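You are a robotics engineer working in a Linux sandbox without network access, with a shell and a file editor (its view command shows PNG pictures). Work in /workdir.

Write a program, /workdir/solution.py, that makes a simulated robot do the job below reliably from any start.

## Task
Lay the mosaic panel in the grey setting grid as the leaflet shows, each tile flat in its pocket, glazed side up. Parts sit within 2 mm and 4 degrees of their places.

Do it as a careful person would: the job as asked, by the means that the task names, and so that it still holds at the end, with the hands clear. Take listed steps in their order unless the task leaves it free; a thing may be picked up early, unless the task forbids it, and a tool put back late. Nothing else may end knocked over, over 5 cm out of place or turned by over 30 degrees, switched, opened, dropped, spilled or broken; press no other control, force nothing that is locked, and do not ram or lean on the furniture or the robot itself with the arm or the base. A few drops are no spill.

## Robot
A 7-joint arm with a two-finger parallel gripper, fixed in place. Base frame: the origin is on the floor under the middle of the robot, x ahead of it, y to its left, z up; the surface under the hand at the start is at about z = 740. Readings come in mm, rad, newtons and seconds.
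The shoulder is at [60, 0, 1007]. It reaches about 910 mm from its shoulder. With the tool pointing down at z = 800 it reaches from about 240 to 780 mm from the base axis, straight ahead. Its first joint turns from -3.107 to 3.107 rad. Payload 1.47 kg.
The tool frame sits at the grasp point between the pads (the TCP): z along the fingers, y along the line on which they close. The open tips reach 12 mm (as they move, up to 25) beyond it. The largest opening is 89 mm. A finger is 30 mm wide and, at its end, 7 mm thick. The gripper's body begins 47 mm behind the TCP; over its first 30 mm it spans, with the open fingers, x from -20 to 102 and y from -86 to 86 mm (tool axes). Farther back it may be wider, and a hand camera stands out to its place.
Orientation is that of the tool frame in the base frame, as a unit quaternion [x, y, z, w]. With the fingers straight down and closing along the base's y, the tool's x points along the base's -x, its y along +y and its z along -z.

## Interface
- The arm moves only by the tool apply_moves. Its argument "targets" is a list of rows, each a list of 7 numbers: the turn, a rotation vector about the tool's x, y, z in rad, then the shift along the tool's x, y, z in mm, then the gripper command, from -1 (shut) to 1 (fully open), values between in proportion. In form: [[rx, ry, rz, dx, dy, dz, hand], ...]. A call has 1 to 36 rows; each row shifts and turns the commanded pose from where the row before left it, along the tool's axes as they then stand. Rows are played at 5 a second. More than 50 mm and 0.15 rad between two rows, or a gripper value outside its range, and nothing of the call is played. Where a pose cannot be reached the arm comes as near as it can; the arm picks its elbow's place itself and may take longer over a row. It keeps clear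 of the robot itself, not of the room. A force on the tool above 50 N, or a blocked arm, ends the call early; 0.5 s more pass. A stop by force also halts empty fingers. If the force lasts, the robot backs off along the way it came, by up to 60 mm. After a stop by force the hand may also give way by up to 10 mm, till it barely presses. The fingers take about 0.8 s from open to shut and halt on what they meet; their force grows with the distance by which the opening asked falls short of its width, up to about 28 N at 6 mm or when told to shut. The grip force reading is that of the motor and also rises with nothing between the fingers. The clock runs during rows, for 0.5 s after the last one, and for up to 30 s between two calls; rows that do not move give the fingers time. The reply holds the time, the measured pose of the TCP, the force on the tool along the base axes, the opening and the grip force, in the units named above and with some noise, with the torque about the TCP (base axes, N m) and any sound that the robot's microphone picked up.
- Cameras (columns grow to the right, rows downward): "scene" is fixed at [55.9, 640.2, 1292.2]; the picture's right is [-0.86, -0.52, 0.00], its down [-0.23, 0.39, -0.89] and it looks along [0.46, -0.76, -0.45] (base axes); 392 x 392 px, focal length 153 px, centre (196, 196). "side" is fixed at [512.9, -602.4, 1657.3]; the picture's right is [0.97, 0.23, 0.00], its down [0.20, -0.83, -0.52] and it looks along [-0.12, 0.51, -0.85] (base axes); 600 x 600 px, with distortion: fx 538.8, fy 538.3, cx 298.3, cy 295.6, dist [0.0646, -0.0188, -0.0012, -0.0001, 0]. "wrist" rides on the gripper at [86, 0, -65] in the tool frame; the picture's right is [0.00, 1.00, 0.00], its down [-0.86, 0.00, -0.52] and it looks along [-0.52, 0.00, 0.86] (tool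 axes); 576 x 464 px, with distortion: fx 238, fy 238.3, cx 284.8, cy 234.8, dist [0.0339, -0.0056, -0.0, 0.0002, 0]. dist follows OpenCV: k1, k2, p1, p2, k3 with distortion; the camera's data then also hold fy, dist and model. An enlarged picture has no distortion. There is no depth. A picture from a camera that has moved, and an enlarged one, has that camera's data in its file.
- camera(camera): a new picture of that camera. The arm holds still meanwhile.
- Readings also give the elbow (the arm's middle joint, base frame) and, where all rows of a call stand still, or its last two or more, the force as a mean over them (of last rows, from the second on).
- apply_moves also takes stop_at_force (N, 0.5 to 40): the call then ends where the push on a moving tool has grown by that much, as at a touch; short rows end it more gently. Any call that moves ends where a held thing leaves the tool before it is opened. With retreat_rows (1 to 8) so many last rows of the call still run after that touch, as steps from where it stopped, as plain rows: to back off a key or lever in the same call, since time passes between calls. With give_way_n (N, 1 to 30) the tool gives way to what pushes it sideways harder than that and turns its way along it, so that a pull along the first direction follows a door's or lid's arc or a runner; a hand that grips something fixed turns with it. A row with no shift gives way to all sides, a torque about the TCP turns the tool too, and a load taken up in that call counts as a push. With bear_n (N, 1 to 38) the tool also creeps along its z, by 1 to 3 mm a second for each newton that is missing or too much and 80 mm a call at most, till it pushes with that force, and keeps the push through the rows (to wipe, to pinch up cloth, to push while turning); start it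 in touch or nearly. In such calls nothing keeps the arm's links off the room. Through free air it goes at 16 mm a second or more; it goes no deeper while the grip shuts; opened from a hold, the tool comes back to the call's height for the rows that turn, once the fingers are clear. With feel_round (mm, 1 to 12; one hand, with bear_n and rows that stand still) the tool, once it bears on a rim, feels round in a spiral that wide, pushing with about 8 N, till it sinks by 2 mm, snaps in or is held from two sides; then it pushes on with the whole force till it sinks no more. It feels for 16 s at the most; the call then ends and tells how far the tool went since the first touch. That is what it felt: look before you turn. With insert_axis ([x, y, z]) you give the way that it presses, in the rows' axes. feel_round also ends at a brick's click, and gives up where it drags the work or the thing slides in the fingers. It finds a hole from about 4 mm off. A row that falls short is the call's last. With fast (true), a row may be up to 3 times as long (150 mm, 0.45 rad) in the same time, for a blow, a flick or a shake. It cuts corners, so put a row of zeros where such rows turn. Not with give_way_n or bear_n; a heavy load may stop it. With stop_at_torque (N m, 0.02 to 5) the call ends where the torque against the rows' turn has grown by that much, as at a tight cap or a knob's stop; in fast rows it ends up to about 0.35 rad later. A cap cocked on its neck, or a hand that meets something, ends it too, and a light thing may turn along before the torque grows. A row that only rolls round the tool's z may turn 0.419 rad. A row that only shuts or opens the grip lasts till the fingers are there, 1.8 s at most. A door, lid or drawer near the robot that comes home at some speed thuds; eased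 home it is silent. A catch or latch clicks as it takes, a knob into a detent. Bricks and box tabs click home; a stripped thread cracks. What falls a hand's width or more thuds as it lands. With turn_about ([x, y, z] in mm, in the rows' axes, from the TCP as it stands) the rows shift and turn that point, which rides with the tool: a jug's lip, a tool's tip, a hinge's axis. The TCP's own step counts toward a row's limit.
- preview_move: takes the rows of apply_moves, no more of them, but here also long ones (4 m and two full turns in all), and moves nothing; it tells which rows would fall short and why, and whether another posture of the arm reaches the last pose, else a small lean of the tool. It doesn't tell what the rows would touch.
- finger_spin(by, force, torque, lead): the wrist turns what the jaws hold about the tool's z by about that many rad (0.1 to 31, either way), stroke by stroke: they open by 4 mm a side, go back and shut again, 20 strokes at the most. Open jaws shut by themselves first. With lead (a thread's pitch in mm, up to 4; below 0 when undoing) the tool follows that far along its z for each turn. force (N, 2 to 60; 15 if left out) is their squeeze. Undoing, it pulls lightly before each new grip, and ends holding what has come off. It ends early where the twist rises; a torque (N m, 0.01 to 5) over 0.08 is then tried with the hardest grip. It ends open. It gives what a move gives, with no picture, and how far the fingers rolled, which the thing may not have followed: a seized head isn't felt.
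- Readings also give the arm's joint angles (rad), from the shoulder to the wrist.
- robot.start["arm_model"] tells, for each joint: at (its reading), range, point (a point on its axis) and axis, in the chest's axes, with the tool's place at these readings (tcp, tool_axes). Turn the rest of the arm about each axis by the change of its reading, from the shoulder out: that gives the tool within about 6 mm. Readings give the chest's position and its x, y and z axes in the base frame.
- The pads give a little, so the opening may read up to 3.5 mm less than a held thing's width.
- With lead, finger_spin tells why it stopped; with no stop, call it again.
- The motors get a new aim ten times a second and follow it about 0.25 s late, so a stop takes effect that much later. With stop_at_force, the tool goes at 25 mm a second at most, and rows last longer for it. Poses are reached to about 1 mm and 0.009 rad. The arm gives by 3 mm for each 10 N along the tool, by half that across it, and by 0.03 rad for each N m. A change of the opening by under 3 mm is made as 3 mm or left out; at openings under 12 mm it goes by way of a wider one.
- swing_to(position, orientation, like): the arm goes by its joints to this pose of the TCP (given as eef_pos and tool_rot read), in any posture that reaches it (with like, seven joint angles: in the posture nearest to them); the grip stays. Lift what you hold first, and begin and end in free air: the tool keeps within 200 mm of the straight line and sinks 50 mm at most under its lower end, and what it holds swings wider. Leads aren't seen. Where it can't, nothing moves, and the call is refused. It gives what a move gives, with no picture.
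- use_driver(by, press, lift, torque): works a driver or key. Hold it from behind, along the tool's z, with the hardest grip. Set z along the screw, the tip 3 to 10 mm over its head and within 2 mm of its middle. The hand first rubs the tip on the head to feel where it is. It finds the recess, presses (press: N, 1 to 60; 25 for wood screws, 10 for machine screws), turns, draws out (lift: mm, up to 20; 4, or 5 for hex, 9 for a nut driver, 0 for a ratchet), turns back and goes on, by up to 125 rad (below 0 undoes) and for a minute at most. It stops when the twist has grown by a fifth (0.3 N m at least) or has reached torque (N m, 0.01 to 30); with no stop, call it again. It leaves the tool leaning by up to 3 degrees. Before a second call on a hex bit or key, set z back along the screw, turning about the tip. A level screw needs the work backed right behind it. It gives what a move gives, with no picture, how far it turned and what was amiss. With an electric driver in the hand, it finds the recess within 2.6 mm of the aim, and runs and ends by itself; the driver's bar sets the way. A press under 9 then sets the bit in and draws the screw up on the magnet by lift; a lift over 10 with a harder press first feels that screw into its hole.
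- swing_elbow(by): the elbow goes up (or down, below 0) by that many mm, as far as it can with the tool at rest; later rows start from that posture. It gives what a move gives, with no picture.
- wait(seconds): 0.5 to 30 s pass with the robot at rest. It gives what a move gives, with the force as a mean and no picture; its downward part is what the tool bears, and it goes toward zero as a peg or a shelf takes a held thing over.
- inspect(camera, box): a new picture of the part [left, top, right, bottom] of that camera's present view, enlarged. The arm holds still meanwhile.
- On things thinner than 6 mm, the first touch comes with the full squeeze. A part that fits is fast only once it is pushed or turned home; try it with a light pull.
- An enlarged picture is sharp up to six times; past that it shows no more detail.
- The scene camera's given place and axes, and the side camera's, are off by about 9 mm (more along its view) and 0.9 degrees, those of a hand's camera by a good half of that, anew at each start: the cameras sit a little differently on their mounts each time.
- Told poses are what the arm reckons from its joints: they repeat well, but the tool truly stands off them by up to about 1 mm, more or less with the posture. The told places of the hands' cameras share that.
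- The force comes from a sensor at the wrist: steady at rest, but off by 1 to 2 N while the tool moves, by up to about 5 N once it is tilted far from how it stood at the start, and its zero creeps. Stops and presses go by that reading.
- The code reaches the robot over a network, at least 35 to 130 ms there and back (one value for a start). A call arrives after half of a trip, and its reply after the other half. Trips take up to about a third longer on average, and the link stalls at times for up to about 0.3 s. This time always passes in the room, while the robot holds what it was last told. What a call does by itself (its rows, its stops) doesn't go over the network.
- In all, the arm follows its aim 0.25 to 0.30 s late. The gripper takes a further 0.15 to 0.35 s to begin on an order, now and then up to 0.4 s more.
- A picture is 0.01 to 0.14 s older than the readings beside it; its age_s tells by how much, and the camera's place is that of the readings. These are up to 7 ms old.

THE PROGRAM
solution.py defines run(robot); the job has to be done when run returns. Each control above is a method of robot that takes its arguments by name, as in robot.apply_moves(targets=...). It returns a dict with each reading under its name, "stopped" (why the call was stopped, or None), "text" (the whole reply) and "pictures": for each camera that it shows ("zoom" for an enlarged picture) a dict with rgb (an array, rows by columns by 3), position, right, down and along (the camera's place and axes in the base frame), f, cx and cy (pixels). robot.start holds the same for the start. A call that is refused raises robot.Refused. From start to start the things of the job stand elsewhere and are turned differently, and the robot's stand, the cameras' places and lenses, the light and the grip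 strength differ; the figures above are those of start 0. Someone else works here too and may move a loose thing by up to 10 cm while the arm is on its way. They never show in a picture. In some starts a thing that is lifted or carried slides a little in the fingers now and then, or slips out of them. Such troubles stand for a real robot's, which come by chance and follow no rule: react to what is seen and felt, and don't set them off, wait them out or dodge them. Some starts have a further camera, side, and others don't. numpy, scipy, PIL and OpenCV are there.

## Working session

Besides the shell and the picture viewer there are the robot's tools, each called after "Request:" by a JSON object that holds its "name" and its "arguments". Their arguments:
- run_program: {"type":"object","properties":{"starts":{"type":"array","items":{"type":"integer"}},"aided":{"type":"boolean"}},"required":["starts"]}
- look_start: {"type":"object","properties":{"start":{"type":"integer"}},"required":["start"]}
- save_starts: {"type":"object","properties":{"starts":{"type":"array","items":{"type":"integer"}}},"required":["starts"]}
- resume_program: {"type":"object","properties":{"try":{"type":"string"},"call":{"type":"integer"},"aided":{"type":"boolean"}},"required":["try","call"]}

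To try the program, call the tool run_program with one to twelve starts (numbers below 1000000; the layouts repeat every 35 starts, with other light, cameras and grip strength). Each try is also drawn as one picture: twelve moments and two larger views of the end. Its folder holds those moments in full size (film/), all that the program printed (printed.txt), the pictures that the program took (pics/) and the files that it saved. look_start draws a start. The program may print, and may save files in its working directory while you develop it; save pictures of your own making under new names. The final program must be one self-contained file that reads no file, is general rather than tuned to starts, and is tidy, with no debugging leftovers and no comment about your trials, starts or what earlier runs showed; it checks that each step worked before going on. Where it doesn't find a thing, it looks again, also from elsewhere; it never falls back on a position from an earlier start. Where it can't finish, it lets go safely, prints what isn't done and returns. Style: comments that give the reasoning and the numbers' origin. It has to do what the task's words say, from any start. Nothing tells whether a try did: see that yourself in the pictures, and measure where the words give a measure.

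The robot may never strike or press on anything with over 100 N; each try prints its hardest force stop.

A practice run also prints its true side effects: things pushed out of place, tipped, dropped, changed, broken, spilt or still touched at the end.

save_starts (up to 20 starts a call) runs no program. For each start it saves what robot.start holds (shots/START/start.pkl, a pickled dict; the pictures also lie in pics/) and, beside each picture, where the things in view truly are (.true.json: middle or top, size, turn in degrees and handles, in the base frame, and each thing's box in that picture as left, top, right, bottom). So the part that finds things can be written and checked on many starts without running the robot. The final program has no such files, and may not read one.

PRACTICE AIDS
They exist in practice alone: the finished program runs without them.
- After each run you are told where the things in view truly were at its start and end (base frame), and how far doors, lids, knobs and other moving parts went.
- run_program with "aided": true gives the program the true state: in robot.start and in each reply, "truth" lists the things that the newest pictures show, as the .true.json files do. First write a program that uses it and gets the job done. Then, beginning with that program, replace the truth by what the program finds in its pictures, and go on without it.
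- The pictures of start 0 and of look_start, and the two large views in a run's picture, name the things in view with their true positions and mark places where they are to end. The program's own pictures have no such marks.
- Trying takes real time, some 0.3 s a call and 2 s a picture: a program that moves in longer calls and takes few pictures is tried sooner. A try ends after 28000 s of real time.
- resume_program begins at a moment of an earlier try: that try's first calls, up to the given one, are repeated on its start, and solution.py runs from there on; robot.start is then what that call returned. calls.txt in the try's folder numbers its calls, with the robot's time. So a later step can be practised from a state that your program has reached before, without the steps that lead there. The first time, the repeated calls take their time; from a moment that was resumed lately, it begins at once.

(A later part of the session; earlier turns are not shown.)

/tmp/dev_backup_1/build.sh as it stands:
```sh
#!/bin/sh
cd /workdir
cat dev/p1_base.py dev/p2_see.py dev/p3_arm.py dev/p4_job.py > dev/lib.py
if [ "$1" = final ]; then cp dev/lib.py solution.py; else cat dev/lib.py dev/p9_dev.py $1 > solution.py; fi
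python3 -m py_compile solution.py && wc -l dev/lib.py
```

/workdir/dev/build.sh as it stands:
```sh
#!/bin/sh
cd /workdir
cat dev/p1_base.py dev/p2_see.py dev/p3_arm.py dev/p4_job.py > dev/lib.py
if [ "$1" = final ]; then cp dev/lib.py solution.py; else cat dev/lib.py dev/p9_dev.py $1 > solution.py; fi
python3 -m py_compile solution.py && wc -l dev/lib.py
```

```bash
cd /workdir; ls -d runs/009* runs/010*; for d in runs/009* runs/010*; do echo == $d; cat $d/printed.txt | head; grep -c "< place" $d/log.txt; grep "< place\|< pick\|< lay\|< seat\|nudge\|recover\|retriev" $d/log.txt | cut -c1-140 | head -50; done; diff runs/009*/solution.py $(ls -d runs/010* | head -1)/solution.py | head -60
```

```text
runs/009_start0
runs/010_start0
runs/010_start16
== runs/009_start0
Not done: the yellow 49 x 23 tile at column 1, row 2
Not done: the blue 49 x 23 tile at column 6, row 2
Not done: the grey 49 x 23 tile at column 8, row 2
Not done: the yellow 49 x 49 tile at column 4, row 3
Not done: the yellow 49 x 49 tile at column 6, row 3
Not done: the grey 49 x 23 tile at column 3, row 4
Not done: the blue 49 x 23 tile at column 4, row 5
Not done: the grey 49 x 23 tile at column 6, row 5
Not done: the white 49 x 49 tile at column 8, row 4
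Not done: the yellow 49 x 23 tile at column 10, row 4
17
  42.2 #39  < pick = T(green 101x23 0.2 -0.0 28.3 y0.000 t0.000)
  62.8 #60  < place = True
  62.8 #61 < lay = None
  73.4 #70  < pick = T(white 49x23 -0.5 -0.0 27.3 y0.000 t0.000)
  94.4 #92  < place = True
  94.4 #93 < lay = None
 103.6 #100  < pick = T(green 101x23 0.0 -0.0 27.4 y0.000 t0.000)
 125.7 #124  < place = True
 125.7 #125 < lay = None
 128.7 #128  < pick = None
 135.5 #135  < pick = T(yellow 49x23 -0.0 0.0 27.0 y0.000 t0.000)
 138.8 #137  < place = False
 172.3 #170  < pick = None
 173.2 #173  < pick = None
 174.2 #176  < pick = None
 175.1 #179  < pick = None
 176.0 #182  < pick = None
 176.9 #185  < pick = None
 177.8 #188  < pick = None
 177.8 #188 < lay = None
 188.6 #197  < pick = T(white 49x49 -0.5 0.0 25.0 y0.000 t0.000)
 190.9 #199  < place = False
 202.3 #209  < pick = T(white 49x49 0.4 0.0 25.0 y0.000 t0.000)
 222.8 #232  < place = True
 222.8 #233 < lay = None
 232.0 #240  < pick = T(grey 49x23 0.0 0.0 27.0 y0.000 t0.000)
 234.4 #242  < place = False
 246.0 #253  < pick = T(grey 49x23 -0.0 -0.0 26.7 y0.000 t0.000)
 251.8 #259  < place = False
 254.3 #267  < pick = None
 265.9 #275  < pick = T(grey 49x23 -0.4 -0.0 27.5 y0.000 t0.000)
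 288.8 #298  < place = True
 288.8 #299 < lay = None
 299.1 #309  < pick = T(blue 49x23 0.5 -0.0 27.6 y0.000 t0.000)
 301.4 #311  < place = False
 315.4 #324  < pick = T(blue 49x23 0.3 -0.0 27.8 y0.000 t0.000)
 317.9 #326  < place = False
 543.7 #545 < lay = None
 546.7 #548  < pick = None
 547.6 #551  < pick = None
 547.6 #556  < pick = None
 548.7 #559  < pick = None
 548.7 #564  < pick = None
 549.8 #567  < pick = None
 549.8 #572  < pick = None
 550.9 #575  < pick = None
 550.9 #580  < pick = None
 552.1 #583  < pick = None
 552.1 #583 < lay = None
 561.2 #591  < pick = T(blue 49x49 -0.1 -0.0 24.9 y0.000 t0.000)
== runs/010_start0
Stopped: no tile
laid 3
3
  43.2 #39  < pick = T(green 101x23 -0.4 -0.0 22.5 y0.000 t0.000)
  54.8 #48  < place = True
  54.8 #49 < lay = None
  62.4 #56  < pick = T(white 49x23 -0.2 0.0 22.5 y0.000 t0.000)
  72.3 #65  < place = True
  72.3 #66 < lay = None
  81.3 #73  < pick = T(green 101x23 -0.1 -0.0 23.6 y0.000 t0.000)
  90.2 #81  < place = True
  90.2 #82 < lay = None
  93.0 #85  < pick = None
  94.6 #88  < pick = None
  95.5 #91  < pick = None
  97.0 #94  < pick = None
  98.0 #97  < pick = None
  99.5 #100  < pick = None
== runs/010_start16
laid 20
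20
  44.7 #39  < pick = T(green 101x23 -0.9 0.0 22.4 y0.000 t0.000)
  54.5 #47  < place = True
  54.5 #48 < lay = None
  62.7 #55  < pick = T(white 49x23 -0.2 0.0 22.7 y0.000 t0.000)
  69.6 #61  < place = True
  69.6 #62 < lay = None
  81.2 #69  < pick = T(green 101x23 -0.3 -0.0 22.8 y0.000 t0.000)
  88.3 #75  < place = True
  88.3 #76 < lay = None
  98.4 #83  < pick = T(yellow 49x23 -0.2 -0.0 23.0 y0.000 t0.000)
 106.9 #90  < place = True
 106.9 #91 < lay = None
 115.7 #98  < pick = T(white 49x49 0.3 -0.0 20.7 y0.000 t0.000)
 122.9 #105  < place = True
 122.9 #106 < lay = None
 130.8 #113  < pick = T(grey 49x23 -0.5 0.0 22.4 y0.000 t0.000)
 141.6 #123  < place = True
 141.6 #124 < lay = None
 152.2 #131  < pick = T(blue 49x23 0.2 -0.0 22.6 y0.000 t0.000)
 158.4 #137  < place = True
 158.4 #138 < lay = None
 167.8 #145  < pick = T(grey 49x23 -0.5 0.0 23.1 y0.000 t0.000)
 175.7 #153  < place = True
 175.7 #154 < lay = None
 184.6 #161  < pick = T(blue 49x49 0.4 -0.0 20.6 y0.000 t0.000)
 195.5 #171  < place = True
 195.5 #172 < lay = None
 205.6 #179  < pick = T(yellow 49x49 -0.3 -0.0 20.0 y0.000 t0.000)
 215.3 #186  < place = True
 215.3 #187 < lay = None
 245.7 #203  < pick = T(yellow 49x49 -0.4 0.0 20.5 y0.000 t0.000)
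 252.0 #209  < place = True
 252.0 #210 < lay = None
 279.2 #226  < pick = T(blue 49x49 -0.1 0.0 20.1 y0.000 t0.000)
 288.4 #234  < place = True
 288.4 #235 < lay = None
 297.6 #242  < pick = T(grey 49x23 0.2 0.0 22.5 y0.000 t0.000)
 304.9 #248  < place = True
 304.9 #249 < lay = None
 312.6 #256  < pick = T(blue 49x23 -0.6 0.0 22.9 y0.000 t0.000)
 322.6 #264  < place = True
 322.6 #265 < lay = None
 348.9 #280  < pick = T(grey 49x23 -0.1 0.0 21.3 y0.000 t0.000)
 362.6 #291  < place = True
 362.6 #292 < lay = None
 384.3 #307  < pick = T(white 49x49 0.1 0.0 19.8 y0.000 t0.000)
 392.8 #314  < place = True
 392.8 #315 < lay = None
 400.6 #322  < pick = T(yellow 49x23 0.3 -0.0 22.2 y0.000 t0.000)
 443.4 #359  < place = True
20c20
< from scipy.ndimage import gaussian_filter1d
---
> from scipy.ndimage import gaussian_filter1d, maximum_filter1d
63c63
< GRIP_DEPTH = 4.0            # just under the rib height: let go at the mouth of the pocket
---
> GRIP_DEPTH = 9.0            # just under the rib height: let go at the mouth of the pocket
65c65
< CARRY_Z = 808.0             # a carried tile clears laid ones by 10, and has little to fall
---
> CARRY_Z = 806.0             # a carried tile clears laid ones by 10, and has little to fall
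528c528
< Edges = namedtuple("Edges", "offsets strength jacobian scale weight blur line")
---
> Edges = namedtuple("Edges", "offsets strength worth jacobian scale weight blur line")
531,532c531,532
< def tile_edges(view, tile, span, blocks, sunk):
<     """Edge strength across each visible 10 mm piece of the tile's edges, within span (mm).
---
> def edge_pieces(view, tile, sunk):
>     """The tile's edges as the view shows them, in 10 mm pieces of 5 points in the tile's frame.
534c534,536
<     A sunk tile stands in a pocket, whose ribs hide its lower edges.
---
>     Each comes with its outward direction, its weight, its blur and the plain width
>     behind it (both in pixels), and the number of its line.  A sunk tile stands
>     in a pocket, whose ribs hide its lower edges.
538d539
<     pieces = []
544,545c545
<         across = np.cross(along, ray) * EDGE_RADIUS
<         across *= np.sign(np.cross(along, UP) @ side)
---
>         outward = np.cross(along, ray) * np.sign(np.cross(along, UP) @ side)
547,549c547,550
<         flank = (ray @ side) * THICK * pixels_per_mm        # width of the side face in pixels
<         # Lines as (point, weight, blur): a crease is only a soft change of shade, and
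<         # a side face under 4 pixels wide shows as a single edge somewhere within it.
---
>         flank = (ray @ side) * THICK * pixels_per_mm        # width of the side face
>         top = 9 * pixels_per_mm * ray[2]
>         # A crease is only a soft change of shade, and a side face under 4 pixels
>         # wide shows as a single edge somewhere within it.
551c552
<             lines = [(upper + across, 1.0, 0.0)]
---
>             lines = [(upper + outward * EDGE_RADIUS, 1.0, 0.0, top)]
553c554
<             lines = [(crease, 0.5, 0.0)]
---
>             lines = [(crease, 1.0, 0.0, top)]
555c556
<             lines = [((upper + lower) / 2 + across, 1.0, flank / 2)]
---
>             lines = [((upper + lower) / 2 + outward * EDGE_RADIUS, 1.0, flank / 2, top)]
557c558
<             lines = [(crease, 0.5, 0.0), (lower + across, 1.0, 0.0)]
---
>             lines = [(crease, 0.6, 0.0, top), (lower + outward * EDGE_RADIUS, 1.0, 0.0, 0.6 * flank)]
```

```bash
cd /workdir; python3 - <<'EOF'
p='dev/p1_base.py'; s=open(p).read()
s=s.replace("GRIP_DEPTH = 9.0            # just under the rib height: let go at the mouth of the pocket","GRIP_DEPTH = 9.0            # most of a tile's side for a sure hold, the tips still 3 off the table")
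s=s.replace("clears laid ones by 10, and","clears laid ones by 14, and")
open(p,'w').write(s)
EOF
dev/build.sh
```

```text
1595 dev/lib.py
```

Request:
{"name": "run_program", "arguments": {"starts": [102,103,104,90,84,92,97,80,81,73,77,101]}}

```text
start 102: the program ran to its end; ended at 2500 s after 1836 calls; force stops 0; side effects: none; picture: runs/020_start102/film.png
truly, at the start (base frame, mm): green border strip middle [722.0, -341.0, 746.0], turned 134.0 degrees; white half tile middle [369.0, -502.0, 746.0], turned -90.0 degrees; green border strip middle [511.0, 175.0, 746.0], turned -18.0 degrees; yellow half tile middle [370.0, -434.0, 746.0], turned 132.0 degrees; white square tile middle [444.0, 96.0, 746.0], turned 82.0 degrees; grey half tile middle [424.0, -602.0, 746.0], turned 161.0 degrees; blue half tile middle [359.0, 176.0, 746.0], turned -116.0 degrees; grey half tile middle [590.0, -194.0, 746.0], turned -167.0 degrees; blue square tile middle [543.0, -500.0, 746.0], turned 57.0 degrees; yellow square tile middle [348.0, -326.0, 746.0], turned 143.0 degrees; yellow square tile middle [326.0, -127.0, 746.0], turned 65.0 degrees; blue square tile middle [417.0, 295.0, 746.0], turned -1.0 degrees; grey half tile middle [656.0, 259.0, 746.0], turned -62.0 degrees; blue half tile middle [572.0, 45.0, 746.0], turned -85.0 degrees; grey half tile middle [343.0, 82.0, 746.0], turned -151.0 degrees; white square tile middle [566.0, -303.0, 746.0], turned -53.0 degrees
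truly, at the end (base frame, mm): green border strip middle [722.0, -341.0, 746.0], turned 134.0 degrees; white half tile middle [369.0, -502.0, 746.0], turned -90.0 degrees; green border strip middle [562.0, -261.0, 754.0], turned 50.0 degrees; yellow half tile middle [370.0, -434.0, 746.0], turned 132.0 degrees; white square tile middle [444.0, 96.0, 746.0], turned 82.0 degrees; grey half tile middle [424.0, -602.0, 746.0], turned 161.0 degrees; blue half tile middle [359.0, 176.0, 746.0], turned -116.0 degrees; grey half tile middle [590.0, -194.0, 746.0], turned -167.0 degrees; blue square tile middle [543.0, -500.0, 746.0], turned 57.0 degrees; yellow square tile middle [348.0, -326.0, 746.0], turned 143.0 degrees; yellow square tile middle [326.0, -127.0, 746.0], turned 65.0 degrees; blue square tile middle [417.0, 295.0, 746.0], turned -1.0 degrees; grey half tile middle [646.0, 253.0, 746.0], turned -46.0 degrees; blue half tile middle [572.0, 45.0, 746.0], turned -85.0 degrees; grey half tile middle [343.0, 82.0, 746.0], turned -151.0 degrees; white square tile middle [566.0, -303.0, 746.0], turned -53.0 degrees
Stopped: dev time limit
Stopped: dev time limit
Not laid: the green 101 x 23 tile at column 7, row 1; the yellow 49 x 23 tile at column 1, row 2; the white 49 x 49 tile at column 2, row 2; the grey 49 x 23 tile at column 4, row 2; the blue 49 x 23 tile at column 6, row 2; the grey 49 x 23 tile at column 8, row 2; the blue 49 x 49 tile at column 9, row 2; the yellow 49 x 49 tile at column 4, row 3; the yellow 49 x 49 tile at column 6, row 3; the blue 49 x 49 tile at column 1, row 4; the grey 49 x 23 tile at column 3, row 4; the blue 49 x 23 tile at column 4, row 5; the grey 49 x 23 tile at column 6, row 5; the white 49 x 49 tile at column 8, row 4; the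 yellow 49 x 23 tile at column 10, row 4; the green 101 x 23 tile at column 1, row 6; the white 49 x 23 tile at column 5, row 6; the green 101 x 23 tile at column 7, row 6

start 103: the program ran to its end; ended at 622 s after 479 calls; force stops 0; side effects: none; picture: runs/020_start103/film.png
truly, at the start (base frame, mm): green border strip middle [658.0, 309.0, 746.0], turned -53.0 degrees; white half tile middle [591.0, 86.0, 746.0], turned 163.0 degrees; green border strip middle [174.0, 454.0, 746.0], turned -141.0 degrees; yellow half tile middle [527.0, 138.0, 746.0], turned 134.0 degrees; white square tile middle [133.0, 671.0, 746.0], turned -46.0 degrees; grey half tile middle [558.0, 387.0, 746.0], turned 145.0 degrees; blue half tile middle [231.0, 416.0, 746.0], turned 155.0 degrees; grey half tile middle [326.0, 173.0, 746.0], turned -152.0 degrees; blue square tile middle [535.0, 23.0, 746.0], turned 99.0 degrees; yellow square tile middle [777.0, 303.0, 746.0], turned 103.0 degrees; yellow square tile middle [162.0, 332.0, 746.0], turned -143.0 degrees; blue square tile middle [271.0, 582.0, 746.0], turned -170.0 degrees; grey half tile middle [76.0, 540.0, 746.0], turned -128.0 degrees; blue half tile middle [89.0, 468.0, 746.0], turned 159.0 degrees; grey half tile middle [260.0, 717.0, 746.0], turned -34.0 degrees; white square tile middle [657.0, 141.0, 746.0], turned 113.0 degrees
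truly, at the end (base frame, mm): green border strip middle [501.0, 320.0, 758.0], turned -45.0 degrees; white half tile middle [353.0, 283.0, 758.0], turned 135.0 degrees; green border strip middle [299.0, 338.0, 758.0], turned 135.0 degrees; yellow half tile middle [335.0, 430.0, 758.0], turned -135.0 degrees; white square tile middle [363.0, 403.0, 758.0], turned -45.0 degrees; grey half tile middle [408.0, 375.0, 758.0], turned 135.0 degrees; blue half tile middle [445.0, 338.0, 758.0], turned 135.0 degrees; grey half tile middle [464.0, 302.0, 758.0], turned -134.0 degrees; blue square tile middle [491.0, 274.0, 758.0], turned 135.0 degrees; yellow square tile middle [418.0, 311.0, 758.0], turned 135.0 degrees; yellow square tile middle [381.0, 347.0, 758.0], turned -135.0 degrees; blue square tile middle [308.0, 384.0, 758.0], turned 135.0 degrees; grey half tile middle [336.0, 357.0, 758.0], turned -135.0 degrees; blue half tile middle [353.0, 320.0, 758.0], turned 135.0 degrees; grey half tile middle [390.0, 283.0, 758.0], turned -44.0 degrees; white square tile middle [436.0, 255.0, 758.0], turned 134.0 degrees
All 20 tiles lie flat in their pockets.

start 104: the program ran to its end; ended at 741 s after 551 calls; force stops 0; side effects: none; picture: runs/020_start104/film.png
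truly, at the start (base frame, mm): green border strip middle [715.0, -311.0, 746.0], turned -84.0 degrees; white half tile middle [573.0, -96.0, 746.0], turned 27.0 degrees; green border strip middle [282.0, 300.0, 746.0], turned 20.0 degrees; yellow half tile middle [271.0, -142.0, 746.0], turned 32.0 degrees; white square tile middle [651.0, 397.0, 746.0], turned -19.0 degrees; grey half tile middle [423.0, -316.0, 746.0], turned 177.0 degrees; blue half tile middle [378.0, 314.0, 746.0], turned -129.0 degrees; grey half tile middle [265.0, -65.0, 746.0], turned 135.0 degrees; blue square tile middle [473.0, -459.0, 746.0], turned 30.0 degrees; yellow square tile middle [455.0, -197.0, 746.0], turned 92.0 degrees; yellow square tile middle [414.0, 235.0, 746.0], turned 51.0 degrees; blue square tile middle [568.0, 466.0, 746.0], turned 41.0 degrees; grey half tile middle [577.0, -16.0, 746.0], turned -77.0 degrees; blue half tile middle [441.0, 466.0, 746.0], turned 105.0 degrees; grey half tile middle [515.0, 251.0, 746.0], turned -35.0 degrees; white square tile middle [342.0, -273.0, 746.0], turned 70.0 degrees
truly, at the end (base frame, mm): green border strip middle [350.0, -78.0, 758.0], turned 90.0 degrees; white half tile middle [480.0, 0.0, 758.0], turned 91.0 degrees; green border strip middle [480.0, -78.0, 758.0], turned -90.0 degrees; yellow half tile middle [441.0, 117.0, 758.0], turned 0.0 degrees; white square tile middle [389.0, -78.0, 758.0], turned -90.0 degrees; grey half tile middle [376.0, -26.0, 758.0], turned -91.0 degrees; blue half tile middle [454.0, -26.0, 758.0], turned -89.0 degrees; grey half tile middle [441.0, -65.0, 758.0], turned -180.0 degrees; blue square tile middle [441.0, -104.0, 758.0], turned 90.0 degrees; yellow square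 tile middle [415.0, 26.0, 758.0], turned 90.0 degrees; yellow square tile middle [415.0, -26.0, 758.0], turned 0.0 degrees; blue square tile middle [389.0, 104.0, 758.0], turned 0.0 degrees; grey half tile middle [454.0, 26.0, 758.0], turned -91.0 degrees; blue half tile middle [376.0, 26.0, 758.0], turned 90.0 degrees; grey half tile middle [389.0, 65.0, 758.0], turned 0.0 degrees; white square tile middle [441.0, 78.0, 758.0], turned 90.0 degrees
All 20 tiles lie flat in their pockets.

start 90: the program ran to its end; ended at 581 s after 440 calls; force stops 0; side effects: none; picture: runs/020_start90/film.png
truly, at the start (base frame, mm): green border strip middle [648.0, -285.0, 746.0], turned -117.0 degrees; white half tile middle [298.0, -383.0, 746.0], turned -71.0 degrees; green border strip middle [689.0, 374.0, 746.0], turned -66.0 degrees; yellow half tile middle [443.0, -245.0, 746.0], turned 99.0 degrees; white square tile middle [337.0, 318.0, 746.0], turned -117.0 degrees; grey half tile middle [622.0, -429.0, 746.0], turned 29.0 degrees; blue half tile middle [348.0, 187.0, 746.0], turned 141.0 degrees; grey half tile middle [347.0, -228.0, 746.0], turned -35.0 degrees; blue square tile middle [454.0, -357.0, 746.0], turned 76.0 degrees; yellow square tile middle [548.0, -224.0, 746.0], turned 8.0 degrees; yellow square tile middle [564.0, 154.0, 746.0], turned -122.0 degrees; blue square tile middle [338.0, 50.0, 746.0], turned -174.0 degrees; grey half tile middle [571.0, 246.0, 746.0], turned -34.0 degrees; blue half tile middle [450.0, 409.0, 746.0], turned -109.0 degrees; grey half tile middle [429.0, 214.0, 746.0], turned -81.0 degrees; white square tile middle [315.0, -62.0, 746.0], turned 179.0 degrees
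truly, at the end (base frame, mm): green border strip middle [530.0, -128.0, 758.0], turned -90.0 degrees; white half tile middle [400.0, -50.0, 758.0], turned -90.0 degrees; green border strip middle [400.0, -128.0, 758.0], turned -90.0 degrees; yellow half tile middle [491.0, 66.0, 758.0], turned -180.0 degrees; white square tile middle [439.0, -128.0, 758.0], turned 180.0 degrees; grey half tile middle [426.0, -76.0, 758.0], turned 90.0 degrees; blue half tile middle [504.0, -76.0, 758.0], turned 91.0 degrees; grey half tile middle [491.0, -116.0, 758.0], turned 0.0 degrees; blue square tile middle [439.0, 54.0, 758.0], turned 90.0 degrees; yellow square tile middle [465.0, -24.0, 758.0], turned 0.0 degrees; yellow square tile middle [465.0, -76.0, 758.0], turned 180.0 degrees; blue square tile middle [491.0, -154.0, 758.0], turned 180.0 degrees; grey half tile middle [439.0, 15.0, 758.0], turned 0.0 degrees; blue half tile middle [426.0, -24.0, 758.0], turned -90.0 degrees; grey half tile middle [504.0, -24.0, 758.0], turned -90.0 degrees; white square tile middle [491.0, 28.0, 758.0], turned 180.0 degrees
All 20 tiles lie flat in their pockets.

start 84: the program ran to its end; ended at 735 s after 513 calls; force stops 0; side effects: none; picture: runs/020_start84/film.png
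truly, at the start (base frame, mm): green border strip middle [392.0, -486.0, 746.0], turned 74.0 degrees; white half tile middle [754.0, -397.0, 746.0], turned -111.0 degrees; green border strip middle [466.0, 91.0, 746.0], turned -147.0 degrees; yellow half tile middle [344.0, -192.0, 746.0], turned 172.0 degrees; white square tile middle [679.0, 365.0, 746.0], turned -28.0 degrees; grey half tile middle [530.0, -573.0, 746.0], turned 110.0 degrees; blue half tile middle [321.0, 18.0, 746.0], turned 42.0 degrees; grey half tile middle [479.0, -379.0, 746.0], turned -169.0 degrees; blue square tile middle [480.0, -285.0, 746.0], turned 9.0 degrees; yellow square tile middle [522.0, -452.0, 746.0], turned 168.0 degrees; yellow square tile middle [408.0, 282.0, 746.0], turned 15.0 degrees; blue square tile middle [613.0, 114.0, 746.0], turned -145.0 degrees; grey half tile middle [333.0, 80.0, 746.0], turned -22.0 degrees; blue half tile middle [625.0, -45.0, 746.0], turned 100.0 degrees; grey half tile middle [414.0, 169.0, 746.0], turned -15.0 degrees; white square tile middle [317.0, -452.0, 746.0], turned -139.0 degrees
truly, at the end (base frame, mm): green border strip middle [530.0, -22.0, 758.0], turned 90.0 degrees; white half tile middle [400.0, -100.0, 758.0], turned -90.0 degrees; green border strip middle [530.0, -178.0, 758.0], turned -90.0 degrees; yellow half tile middle [491.0, 17.0, 758.0], turned 180.0 degrees; white square tile middle [439.0, -178.0, 758.0], turned -90.0 degrees; grey half tile middle [426.0, -126.0, 758.0], turned 90.0 degrees; blue half tile middle [426.0, -74.0, 758.0], turned 90.0 degrees; grey half tile middle [491.0, -165.0, 758.0], turned 180.0 degrees; blue square tile middle [491.0, -204.0, 758.0], turned 0.0 degrees; yellow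 square tile middle [465.0, -74.0, 758.0], turned 180.0 degrees; yellow square tile middle [465.0, -126.0, 758.0], turned 0.0 degrees; blue square tile middle [439.0, 4.0, 758.0], turned 180.0 degrees; grey half tile middle [504.0, -74.0, 758.0], turned -90.0 degrees; blue half tile middle [504.0, -126.0, 758.0], turned 90.0 degrees; grey half tile middle [439.0, -36.0, 758.0], turned 0.0 degrees; white square tile middle [491.0, -22.0, 758.0], turned -90.0 degrees
All 20 tiles lie flat in their pockets.

start 92: the program ran to its end; ended at 933 s after 675 calls; force stops 0; side effects: none; picture: runs/020_start92/film.png
truly, at the start (base frame, mm): green border strip middle [561.0, 352.0, 746.0], turned 108.0 degrees; white half tile middle [639.0, 124.0, 746.0], turned -177.0 degrees; green border strip middle [405.0, 540.0, 746.0], turned -63.0 degrees; yellow half tile middle [663.0, 277.0, 746.0], turned 136.0 degrees; white square tile middle [129.0, 679.0, 746.0], turned -90.0 degrees; grey half tile middle [798.0, 189.0, 746.0], turned 119.0 degrees; blue half tile middle [326.0, 206.0, 746.0], turned -22.0 degrees; grey half tile middle [399.0, 141.0, 746.0], turned 122.0 degrees; blue square tile middle [447.0, 64.0, 746.0], turned 55.0 degrees; yellow square tile middle [525.0, 27.0, 746.0], turned 149.0 degrees; yellow square tile middle [315.0, 771.0, 746.0], turned 89.0 degrees; blue square tile middle [180.0, 354.0, 746.0], turned -84.0 degrees; grey half tile middle [213.0, 427.0, 746.0], turned -46.0 degrees; blue half tile middle [172.0, 482.0, 746.0], turned 4.0 degrees; grey half tile middle [243.0, 714.0, 746.0], turned 7.0 degrees; white square tile middle [760.0, 36.0, 746.0], turned -108.0 degrees
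truly, at the end (base frame, mm): green border strip middle [409.0, 228.0, 758.0], turned 135.0 degrees; white half tile middle [445.0, 375.0, 758.0], turned 135.0 degrees; green border strip middle [501.0, 320.0, 758.0], turned -45.0 degrees; yellow half tile middle [464.0, 228.0, 758.0], turned -134.0 degrees; white square tile middle [363.0, 403.0, 758.0], turned -135.0 degrees; grey half tile middle [391.0, 283.0, 758.0], turned -46.0 degrees; blue half tile middle [446.0, 338.0, 758.0], turned -46.0 degrees; grey half tile middle [463.0, 301.0, 758.0], turned -135.0 degrees; blue square tile middle [491.0, 274.0, 758.0], turned 45.0 degrees; yellow square tile middle [381.0, 348.0, 758.0], turned -135.0 degrees; yellow square tile middle [418.0, 311.0, 758.0], turned 45.0 degrees; blue square tile middle [308.0, 384.0, 758.0], turned -135.0 degrees; grey half tile middle [409.0, 375.0, 758.0], turned -45.0 degrees; blue half tile middle [354.0, 320.0, 758.0], turned -45.0 degrees; grey half tile middle [335.0, 357.0, 758.0], turned 45.0 degrees; white square tile middle [436.0, 255.0, 758.0], turned -45.0 degrees
All 20 tiles lie flat in their pockets.

start 97: the program ran to its end; ended at 742 s after 536 calls; force stops 0; side effects: none; picture: runs/020_start97/film.png
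truly, at the start (base frame, mm): green border strip middle [662.0, 223.0, 746.0], turned 95.0 degrees; white half tile middle [763.0, 105.0, 746.0], turned -152.0 degrees; green border strip middle [451.0, 667.0, 746.0], turned 47.0 degrees; yellow half tile middle [442.0, 101.0, 746.0], turned 148.0 degrees; white square tile middle [196.0, 615.0, 746.0], turned 135.0 degrees; grey half tile middle [648.0, 97.0, 746.0], turned -58.0 degrees; blue half tile middle [355.0, 146.0, 746.0], turned -87.0 degrees; grey half tile middle [803.0, 226.0, 746.0], turned 75.0 degrees; blue square tile middle [598.0, 155.0, 746.0], turned -127.0 degrees; yellow square tile middle [827.0, 161.0, 746.0], turned 43.0 degrees; yellow square tile middle [234.0, 324.0, 746.0], turned 162.0 degrees; blue square tile middle [170.0, 372.0, 746.0], turned 56.0 degrees; grey half tile middle [135.0, 657.0, 746.0], turned 148.0 degrees; blue half tile middle [299.0, 209.0, 746.0], turned -89.0 degrees; grey half tile middle [71.0, 443.0, 746.0], turned 0.0 degrees; white square tile middle [585.0, -66.0, 746.0], turned 175.0 degrees
truly, at the end (base frame, mm): green border strip middle [334.0, 303.0, 758.0], turned 135.0 degrees; white half tile middle [389.0, 248.0, 758.0], turned -44.0 degrees; green border strip middle [444.0, 192.0, 758.0], turned -45.0 degrees; yellow half tile middle [499.0, 193.0, 758.0], turned -134.0 degrees; white square tile middle [472.0, 220.0, 758.0], turned 45.0 degrees; grey half tile middle [499.0, 266.0, 758.0], turned 45.0 degrees; blue half tile middle [389.0, 284.0, 758.0], turned -44.0 degrees; grey half tile middle [426.0, 248.0, 758.0], turned 135.0 degrees; blue square tile middle [526.0, 239.0, 758.0], turned -135.0 degrees; yellow square tile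 middle [453.0, 275.0, 758.0], turned 45.0 degrees; yellow square tile middle [416.0, 312.0, 758.0], turned 134.0 degrees; blue square tile middle [343.0, 349.0, 758.0], turned 44.0 degrees; grey half tile middle [371.0, 321.0, 758.0], turned 45.0 degrees; blue half tile middle [480.0, 303.0, 758.0], turned -45.0 degrees; grey half tile middle [444.0, 340.0, 758.0], turned -46.0 degrees; white square tile middle [398.0, 367.0, 758.0], turned -135.0 degrees
All 20 tiles lie flat in their pockets.

start 80: the program ran to its end; ended at 707 s after 532 calls; force stops 0; side effects: none; picture: runs/020_start80/film.png
truly, at the start (base frame, mm): green border strip middle [605.0, -332.0, 746.0], turned -105.0 degrees; white half tile middle [441.0, -238.0, 746.0], turned -25.0 degrees; green border strip middle [703.0, 408.0, 746.0], turned -64.0 degrees; yellow half tile middle [397.0, -420.0, 746.0], turned 138.0 degrees; white square tile middle [389.0, 415.0, 746.0], turned -134.0 degrees; grey half tile middle [609.0, -234.0, 746.0], turned -115.0 degrees; blue half tile middle [365.0, 302.0, 746.0], turned 106.0 degrees; grey half tile middle [736.0, -369.0, 746.0], turned -149.0 degrees; blue square tile middle [372.0, -138.0, 746.0], turned -27.0 degrees; yellow square tile middle [451.0, -315.0, 746.0], turned 165.0 degrees; yellow square tile middle [645.0, -98.0, 746.0], turned -35.0 degrees; blue square tile middle [660.0, 81.0, 746.0], turned 96.0 degrees; grey half tile middle [345.0, 145.0, 746.0], turned -48.0 degrees; blue half tile middle [665.0, 15.0, 746.0], turned -154.0 degrees; grey half tile middle [779.0, 274.0, 746.0], turned -20.0 degrees; white square tile middle [393.0, -508.0, 746.0], turned -151.0 degrees
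truly, at the end (base frame, mm): green border strip middle [580.0, -128.0, 758.0], turned -90.0 degrees; white half tile middle [450.0, -50.0, 758.0], turned -90.0 degrees; green border strip middle [450.0, -128.0, 758.0], turned -90.0 degrees; yellow half tile middle [541.0, 67.0, 758.0], turned 180.0 degrees; white square tile middle [541.0, 28.0, 758.0], turned -180.0 degrees; grey half tile middle [541.0, -115.0, 758.0], turned 180.0 degrees; blue half tile middle [476.0, -24.0, 758.0], turned 90.0 degrees; grey half tile middle [476.0, -76.0, 758.0], turned -91.0 degrees; blue square tile middle [489.0, 54.0, 758.0], turned 0.0 degrees; yellow square tile middle [515.0, -76.0, 758.0], turned -180.0 degrees; yellow square tile middle [515.0, -24.0, 758.0], turned 0.0 degrees; blue square tile middle [541.0, -154.0, 758.0], turned 90.0 degrees; grey half tile middle [554.0, -24.0, 758.0], turned -90.0 degrees; blue half tile middle [554.0, -76.0, 758.0], turned -90.0 degrees; grey half tile middle [489.0, 15.0, 758.0], turned 0.0 degrees; white square tile middle [489.0, -128.0, 758.0], turned -89.0 degrees
All 20 tiles lie flat in their pockets.

start 81: the program ran to its end; ended at 665 s after 465 calls; force stops 0; side effects: none; picture: runs/020_start81/film.png
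truly, at the start (base frame, mm): green border strip middle [507.0, -542.0, 746.0], turned 156.0 degrees; white half tile middle [510.0, -403.0, 746.0], turned 169.0 degrees; green border strip middle [589.0, -37.0, 746.0], turned 65.0 degrees; yellow half tile middle [325.0, -365.0, 746.0], turned -72.0 degrees; white square tile middle [427.0, 298.0, 746.0], turned 165.0 degrees; grey half tile middle [322.0, -283.0, 746.0], turned -4.0 degrees; blue half tile middle [286.0, 26.0, 746.0], turned 121.0 degrees; grey half tile middle [730.0, -320.0, 746.0], turned -53.0 degrees; blue square tile middle [654.0, -476.0, 746.0], turned -25.0 degrees; yellow square tile middle [353.0, -446.0, 746.0], turned 79.0 degrees; yellow square tile middle [435.0, 123.0, 746.0], turned -85.0 degrees; blue square tile middle [297.0, 275.0, 746.0], turned -6.0 degrees; grey half tile middle [248.0, -68.0, 746.0], turned -134.0 degrees; blue half tile middle [258.0, -210.0, 746.0], turned -152.0 degrees; grey half tile middle [262.0, 206.0, 746.0], turned -158.0 degrees; white square tile middle [551.0, -191.0, 746.0], turned -168.0 degrees
truly, at the end (base frame, mm): green border strip middle [350.0, -22.0, 758.0], turned -90.0 degrees; white half tile middle [349.0, -100.0, 758.0], turned -90.0 degrees; green border strip middle [480.0, -178.0, 758.0], turned 90.0 degrees; yellow half tile middle [389.0, -217.0, 758.0], turned 0.0 degrees; white square tile middle [389.0, -178.0, 758.0], turned 90.0 degrees; grey half tile middle [441.0, -165.0, 758.0], turned -1.0 degrees; blue half tile middle [454.0, -127.0, 758.0], turned 90.0 degrees; grey half tile middle [376.0, -126.0, 758.0], turned -91.0 degrees; blue square tile middle [389.0, 4.0, 758.0], turned 0.0 degrees; yellow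 square tile middle [415.0, -74.0, 758.0], turned 90.0 degrees; yellow square tile middle [415.0, -126.0, 758.0], turned -90.0 degrees; blue square tile middle [441.0, -204.0, 758.0], turned -90.0 degrees; grey half tile middle [454.0, -74.0, 758.0], turned -90.0 degrees; blue half tile middle [376.0, -74.0, 758.0], turned -90.0 degrees; grey half tile middle [389.0, -35.0, 758.0], turned -180.0 degrees; white square tile middle [441.0, -22.0, 758.0], turned 180.0 degrees
All 20 tiles lie flat in their pockets.

start 73: the program ran to its end; ended at 610 s after 461 calls; force stops 0; side effects: none; picture: runs/020_start73/film.png
truly, at the start (base frame, mm): green border strip middle [275.0, -215.0, 746.0], turned -51.0 degrees; white half tile middle [411.0, -476.0, 746.0], turned -5.0 degrees; green border strip middle [463.0, 248.0, 746.0], turned -78.0 degrees; yellow half tile middle [372.0, -413.0, 746.0], turned 50.0 degrees; white square tile middle [319.0, 261.0, 746.0], turned -5.0 degrees; grey half tile middle [320.0, -340.0, 746.0], turned -93.0 degrees; blue half tile middle [542.0, 58.0, 746.0], turned 83.0 degrees; grey half tile middle [278.0, 4.0, 746.0], turned 133.0 degrees; blue square tile middle [498.0, -290.0, 746.0], turned -77.0 degrees; yellow square tile middle [376.0, -243.0, 746.0], turned -174.0 degrees; yellow square tile middle [446.0, 423.0, 746.0], turned -29.0 degrees; blue square tile middle [539.0, 317.0, 746.0], turned 86.0 degrees; grey half tile middle [283.0, 170.0, 746.0], turned -90.0 degrees; blue half tile middle [279.0, 395.0, 746.0], turned -20.0 degrees; grey half tile middle [376.0, 207.0, 746.0], turned 0.0 degrees; white square tile middle [550.0, -182.0, 746.0], turned -83.0 degrees
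truly, at the end (base frame, mm): green border strip middle [480.0, 78.0, 758.0], turned 90.0 degrees; white half tile middle [350.0, 0.0, 758.0], turned 91.0 degrees; green border strip middle [480.0, -78.0, 758.0], turned -90.0 degrees; yellow half tile middle [389.0, -117.0, 758.0], turned -179.0 degrees; white square tile middle [389.0, -78.0, 758.0], turned -90.0 degrees; grey half tile middle [376.0, -26.0, 758.0], turned -90.0 degrees; blue half tile middle [454.0, -26.0, 758.0], turned 89.0 degrees; grey half tile middle [441.0, -65.0, 758.0], turned -180.0 degrees; blue square tile middle [441.0, -104.0, 758.0], turned -89.0 degrees; yellow square tile middle [415.0, 26.0, 758.0], turned -90.0 degrees; yellow square tile middle [415.0, -26.0, 758.0], turned -90.0 degrees; blue square tile middle [389.0, 104.0, 758.0], turned 0.0 degrees; grey half tile middle [389.0, 65.0, 758.0], turned 179.0 degrees; blue half tile middle [376.0, 26.0, 758.0], turned -90.0 degrees; grey half tile middle [454.0, 26.0, 758.0], turned -90.0 degrees; white square tile middle [441.0, 78.0, 758.0], turned -90.0 degrees
All 20 tiles lie flat in their pockets.

start 77: the program ran to its end; ended at 670 s after 483 calls; force stops 0; side effects: none; picture: runs/020_start77/film.png
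truly, at the start (base frame, mm): green border strip middle [528.0, -164.0, 746.0], turned -87.0 degrees; white half tile middle [541.0, -369.0, 746.0], turned 124.0 degrees; green border strip middle [525.0, 190.0, 746.0], turned 113.0 degrees; yellow half tile middle [421.0, -445.0, 746.0], turned -16.0 degrees; white square tile middle [704.0, 294.0, 746.0], turned 127.0 degrees; grey half tile middle [276.0, -275.0, 746.0], turned 98.0 degrees; blue half tile middle [271.0, 193.0, 746.0], turned 26.0 degrees; grey half tile middle [408.0, -335.0, 746.0], turned 21.0 degrees; blue square tile middle [478.0, -272.0, 746.0], turned -88.0 degrees; yellow square tile middle [618.0, -332.0, 746.0], turned 119.0 degrees; yellow square tile middle [551.0, -16.0, 746.0], turned 164.0 degrees; blue square tile middle [403.0, 207.0, 746.0], turned -62.0 degrees; grey half tile middle [282.0, 249.0, 746.0], turned 5.0 degrees; blue half tile middle [249.0, 67.0, 746.0], turned -97.0 degrees; grey half tile middle [585.0, 381.0, 746.0], turned 44.0 degrees; white square tile middle [362.0, -220.0, 746.0], turned 91.0 degrees
truly, at the end (base frame, mm): green border strip middle [480.0, 78.0, 758.0], turned -90.0 degrees; white half tile middle [350.0, 0.0, 758.0], turned 90.0 degrees; green border strip middle [480.0, -78.0, 758.0], turned 90.0 degrees; yellow half tile middle [389.0, -118.0, 758.0], turned 0.0 degrees; white square tile middle [441.0, 77.0, 758.0], turned 90.0 degrees; grey half tile middle [441.0, -65.0, 758.0], turned -180.0 degrees; blue half tile middle [376.0, 26.0, 758.0], turned -91.0 degrees; grey half tile middle [376.0, -26.0, 758.0], turned 90.0 degrees; blue square tile middle [441.0, -104.0, 758.0], turned -90.0 degrees; yellow square tile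 middle [415.0, 26.0, 758.0], turned 180.0 degrees; yellow square tile middle [415.0, -27.0, 758.0], turned 180.0 degrees; blue square tile middle [389.0, 104.0, 758.0], turned -90.0 degrees; grey half tile middle [454.0, 26.0, 758.0], turned -91.0 degrees; blue half tile middle [454.0, -26.0, 758.0], turned -90.0 degrees; grey half tile middle [389.0, 65.0, 758.0], turned 1.0 degrees; white square tile middle [389.0, -78.0, 758.0], turned 90.0 degrees
All 20 tiles lie flat in their pockets.

start 101: the program ran to its end; ended at 603 s after 455 calls; force stops 0; side effects: none; picture: runs/020_start101/film.png
truly, at the start (base frame, mm): green border strip middle [377.0, -305.0, 746.0], turned 24.0 degrees; white half tile middle [537.0, -203.0, 746.0], turned 111.0 degrees; green border strip middle [474.0, 373.0, 746.0], turned 110.0 degrees; yellow half tile middle [635.0, -501.0, 746.0], turned 76.0 degrees; white square tile middle [552.0, -43.0, 746.0], turned -97.0 degrees; grey half tile middle [360.0, -596.0, 746.0], turned 15.0 degrees; blue half tile middle [268.0, 85.0, 746.0], turned -132.0 degrees; grey half tile middle [536.0, -125.0, 746.0], turned -99.0 degrees; blue square tile middle [525.0, -576.0, 746.0], turned -88.0 degrees; yellow square tile middle [327.0, -484.0, 746.0], turned -37.0 degrees; yellow square tile middle [351.0, 79.0, 746.0], turned 156.0 degrees; blue square tile middle [360.0, 406.0, 746.0], turned 92.0 degrees; grey half tile middle [510.0, 170.0, 746.0], turned -114.0 degrees; blue half tile middle [264.0, 193.0, 746.0], turned 171.0 degrees; grey half tile middle [288.0, -88.0, 746.0], turned 148.0 degrees; white square tile middle [283.0, -179.0, 746.0], turned 93.0 degrees
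truly, at the end (base frame, mm): green border strip middle [480.0, -22.0, 758.0], turned 90.0 degrees; white half tile middle [480.0, -100.0, 758.0], turned 90.0 degrees; green border strip middle [350.0, -178.0, 758.0], turned 90.0 degrees; yellow half tile middle [389.0, -218.0, 758.0], turned 0.0 degrees; white square tile middle [441.0, -22.0, 758.0], turned -90.0 degrees; grey half tile middle [376.0, -126.0, 758.0], turned 90.0 degrees; blue half tile middle [454.0, -126.0, 758.0], turned -91.0 degrees; grey half tile middle [454.0, -74.0, 758.0], turned -90.0 degrees; blue square tile middle [389.0, 4.0, 758.0], turned 0.0 degrees; yellow square tile middle [415.0, -126.0, 758.0], turned 0.0 degrees; yellow square tile middle [415.0, -75.0, 758.0], turned 90.0 degrees; blue square tile middle [441.0, -204.0, 758.0], turned 0.0 degrees; grey half tile middle [389.0, -35.0, 758.0], turned -180.0 degrees; blue half tile middle [376.0, -74.0, 758.0], turned 91.0 degrees; grey half tile middle [441.0, -165.0, 758.0], turned 179.0 degrees; white square tile middle [389.0, -179.0, 758.0], turned 90.0 degrees
All 20 tiles lie flat in their pockets.
```

```bash
cd /workdir; grep -v "\. at\|picture\|fit \|refit\|tiles V\|CANNOT" runs/020_start102/log.txt | cut -c1-200 | head -90
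```

```text
   6.1 #6 board Board(645 -66 y-1.545)
  20.4 #21 calibrate ([1.17 -0.59 3.44 2.28 -9.09 3.82], B(465.25 -98.90 752.00 y-1.5767))
  35.7 #25 < touch P(465.4 -72.9 776.4 y-0.006 l0.000) = 0.30
  36.7 #26 board Board(645 -64 y-1.551)
  36.7 #26 > survey
  47.6 #37 < survey = None
  47.6 #37 SURVEYED 20 lacking {} (T(green 101x23 514.6 177.1 746.0 y2.826 t0.000), T(green 101x23 754.0 302.3 746.0 y0.886 t0.000), T(blue 49x49 421.5 298.7 746.0 y1.538 t0.000), T(yellow 49x49 326.7
  47.6 #37 > lay the green 101 x 23 tile at column 1, row 1
  47.6 #37  > pick T(green 101x23 514.6 177.1 746.0 y2.826 t0.000) G(P(514.6 177.1 768.4 y5.968 l0.000) 101/23 open 35)
  58.6 #45  < pick = T(green 101x23 0.1 -0.0 22.3 y0.000 t0.000)
  58.6 #45  > place the green 101 x 23 tile at column 1, row 1 T(green 101x23 0.1 -0.0 22.3 y0.000 t0.000)
  59.2 #47   TRAVEL-FAILED P(530.7 -21.1 806.0 y-1.577 l0.000)
  59.2 #47  < place = False
  59.2 #47  > recover the green 101 x 23 tile at column 1, row 1 [512.10 171.70 806.10]
  67.0 #55  < recover = True
  67.0 #55  > pick T(green 101x23 510.9 176.5 745.9 y2.699 t0.000) G(P(510.9 176.5 768.2 y5.840 l0.000) 101/23 open 35)
  76.8 #62  < pick = T(green 101x23 0.2 0.0 22.1 y0.000 t0.000)
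  76.8 #62  > place the green 101 x 23 tile at column 1, row 1 T(green 101x23 0.2 0.0 22.1 y0.000 t0.000)
  87.5 #71  < place = True
  87.5 #71  > seat the green 101 x 23 tile at column 1, row 1
  92.4 #73   < touch P(530.7 -21.3 788.4 y-1.577 l0.000) = -1.30
  94.0 #75  < seat = True
  94.0 #75  > recover the green 101 x 23 tile at column 1, row 1 [530.70 -21.20 830.10]
 102.0 #82   STRAY (V16, V17) T(green 101x23 529.3 -20.8 758.0 y1.565 t0.076)
 107.7 #84   > seat the green 101 x 23 tile at column 1, row 1 8.87
 112.7 #86    < touch P(530.7 -21.3 788.4 y1.565 l0.000) = -1.20
 114.4 #88   < seat = True
 122.4 #95   STRAY (V18, V19) T(green 101x23 529.4 -21.6 756.4 y1.563 t0.009)
 129.9 #98   > seat the green 101 x 23 tile at column 1, row 1 8.47
 134.7 #100    < touch P(530.7 -21.3 788.4 y-1.577 l0.000) = -1.10
 136.3 #102   < seat = True
 144.1 #111   STRAY (V20, V21) T(green 101x23 530.3 -20.9 756.5 y1.564 t0.046)
 157.0 #118   > put_aside T(green 101x23 0.0 -0.0 26.6 y0.000 t0.000)
 167.9 #124   < put_aside = None
 173.2 #131  < recover = True
 173.2 #131  > pick T(green 101x23 543.4 111.2 745.9 y0.568 t0.000) G(P(543.4 111.2 768.2 y0.568 l0.000) 101/23 open 35)
 181.8 #138  < pick = T(green 101x23 -0.1 -0.0 22.7 y0.000 t0.000)
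 181.8 #138  > place the green 101 x 23 tile at column 1, row 1 T(green 101x23 -0.1 -0.0 22.7 y0.000 t0.000)
 191.6 #147  < place = True
 191.6 #147  > seat the green 101 x 23 tile at column 1, row 1
 196.7 #149   < touch P(530.7 -21.3 788.4 y1.565 l0.000) = -1.30
 198.3 #151  < seat = True
 198.3 #151  > recover the green 101 x 23 tile at column 1, row 1 [531.10 -21.60 830.40]
 202.1 #158   STRAY (V26, V27) T(green 101x23 530.2 -21.5 758.7 y1.575 t0.096)
 207.7 #160   > seat the green 101 x 23 tile at column 1, row 1 8.47
 212.9 #162    < touch P(530.7 -21.3 788.4 y1.565 l0.000) = -1.30
 214.5 #164   < seat = True
 222.6 #171   STRAY (V28, V29) T(green 101x23 529.8 -21.3 756.7 y1.571 t0.071)
 229.1 #174   > seat the green 101 x 23 tile at column 1, row 1 8.59
 234.4 #176    < touch P(530.7 -21.3 788.4 y-1.577 l0.000) = -1.30
 236.1 #178   < seat = True
 243.9 #187   STRAY (V30, V31) T(green 101x23 529.8 -21.9 756.7 y1.572 t0.108)
 257.0 #194   > put_aside T(green 101x23 0.1 -0.0 25.7 y0.000 t0.000)
 268.5 #200   < put_aside = None
 273.5 #207  < recover = True
 273.5 #207  > pick T(green 101x23 541.9 110.2 745.9 y0.575 t0.000) G(P(541.9 110.2 768.3 y0.575 l0.000) 101/23 open 35)
 282.2 #214  < pick = T(green 101x23 -0.2 -0.0 23.0 y0.000 t0.000)
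 282.2 #214  > place the green 101 x 23 tile at column 1, row 1 T(green 101x23 -0.2 -0.0 23.0 y0.000 t0.000)
 290.7 #222  < place = True
 290.7 #222  > seat the green 101 x 23 tile at column 1, row 1
 295.8 #224   < touch P(530.7 -21.3 788.4 y1.565 l0.000) = -1.30
 297.3 #226  < seat = True
 297.3 #226  > recover the green 101 x 23 tile at column 1, row 1 [529.90 -21.60 830.50]
 301.2 #233   STRAY (V36, V37) T(green 101x23 529.9 -21.4 757.3 y1.563 t0.063)
 307.4 #235   > seat the green 101 x 23 tile at column 1, row 1 8.27
 312.5 #237    < touch P(530.7 -21.3 788.4 y1.565 l0.000) = -1.30
 314.1 #239   < seat = True
 322.1 #246   STRAY (V38, V39) T(green 101x23 530.3 -21.1 756.5 y1.562 t0.022)
 330.0 #249   > seat the green 101 x 23 tile at column 1, row 1 7.67
 334.9 #251    < touch P(530.7 -21.3 788.4 y-1.577 l0.000) = -1.20
 336.4 #253   < seat = True
 344.3 #262   STRAY (V40, V41) T(green 101x23 530.6 -21.2 757.6 y1.565 t0.029)
 357.4 #269   > put_aside T(green 101x23 -0.7 -0.0 25.2 y0.000 t0.000)
 368.8 #275   < put_aside = None
 374.0 #282  < recover = True
 374.0 #282  > pick T(green 101x23 542.1 111.1 745.9 y0.569 t0.000) G(P(542.1 111.1 768.2 y0.569 l0.000) 101/23 open 35)
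 382.6 #289  < pick = T(green 101x23 0.2 -0.0 22.6 y0.000 t0.000)
 382.6 #289  > place the green 101 x 23 tile at column 1, row 1 T(green 101x23 0.2 -0.0 22.6 y0.000 t0.000)
 392.4 #298  < place = True
 392.4 #298  > seat the green 101 x 23 tile at column 1, row 1
 397.4 #300   < touch P(530.7 -21.3 788.4 y1.565 l0.000) = -1.40
 399.0 #302  < seat = True
 399.0 #302  > recover the green 101 x 23 tile at column 1, row 1 [530.50 -21.90 830.40]
 402.8 #309   STRAY (V46, V47) T(green 101x23 530.2 -21.4 756.5 y1.561 t0.017)
 409.1 #311   > seat the green 101 x 23 tile at column 1, row 1 7.84
 414.2 #313    < touch P(530.7 -21.3 788.4 y1.565 l0.000) = -1.20
 415.7 #315   < seat = True
 423.8 #322   STRAY (V48, V49) T(green 101x23 530.4 -21.1 757.4 y1.563 t0.052)
 431.0 #325   > seat the green 101 x 23 tile at column 1, row 1 7.67
 435.8 #327    < touch P(530.7 -21.3 788.4 y-1.577 l0.000) = -1.30
```

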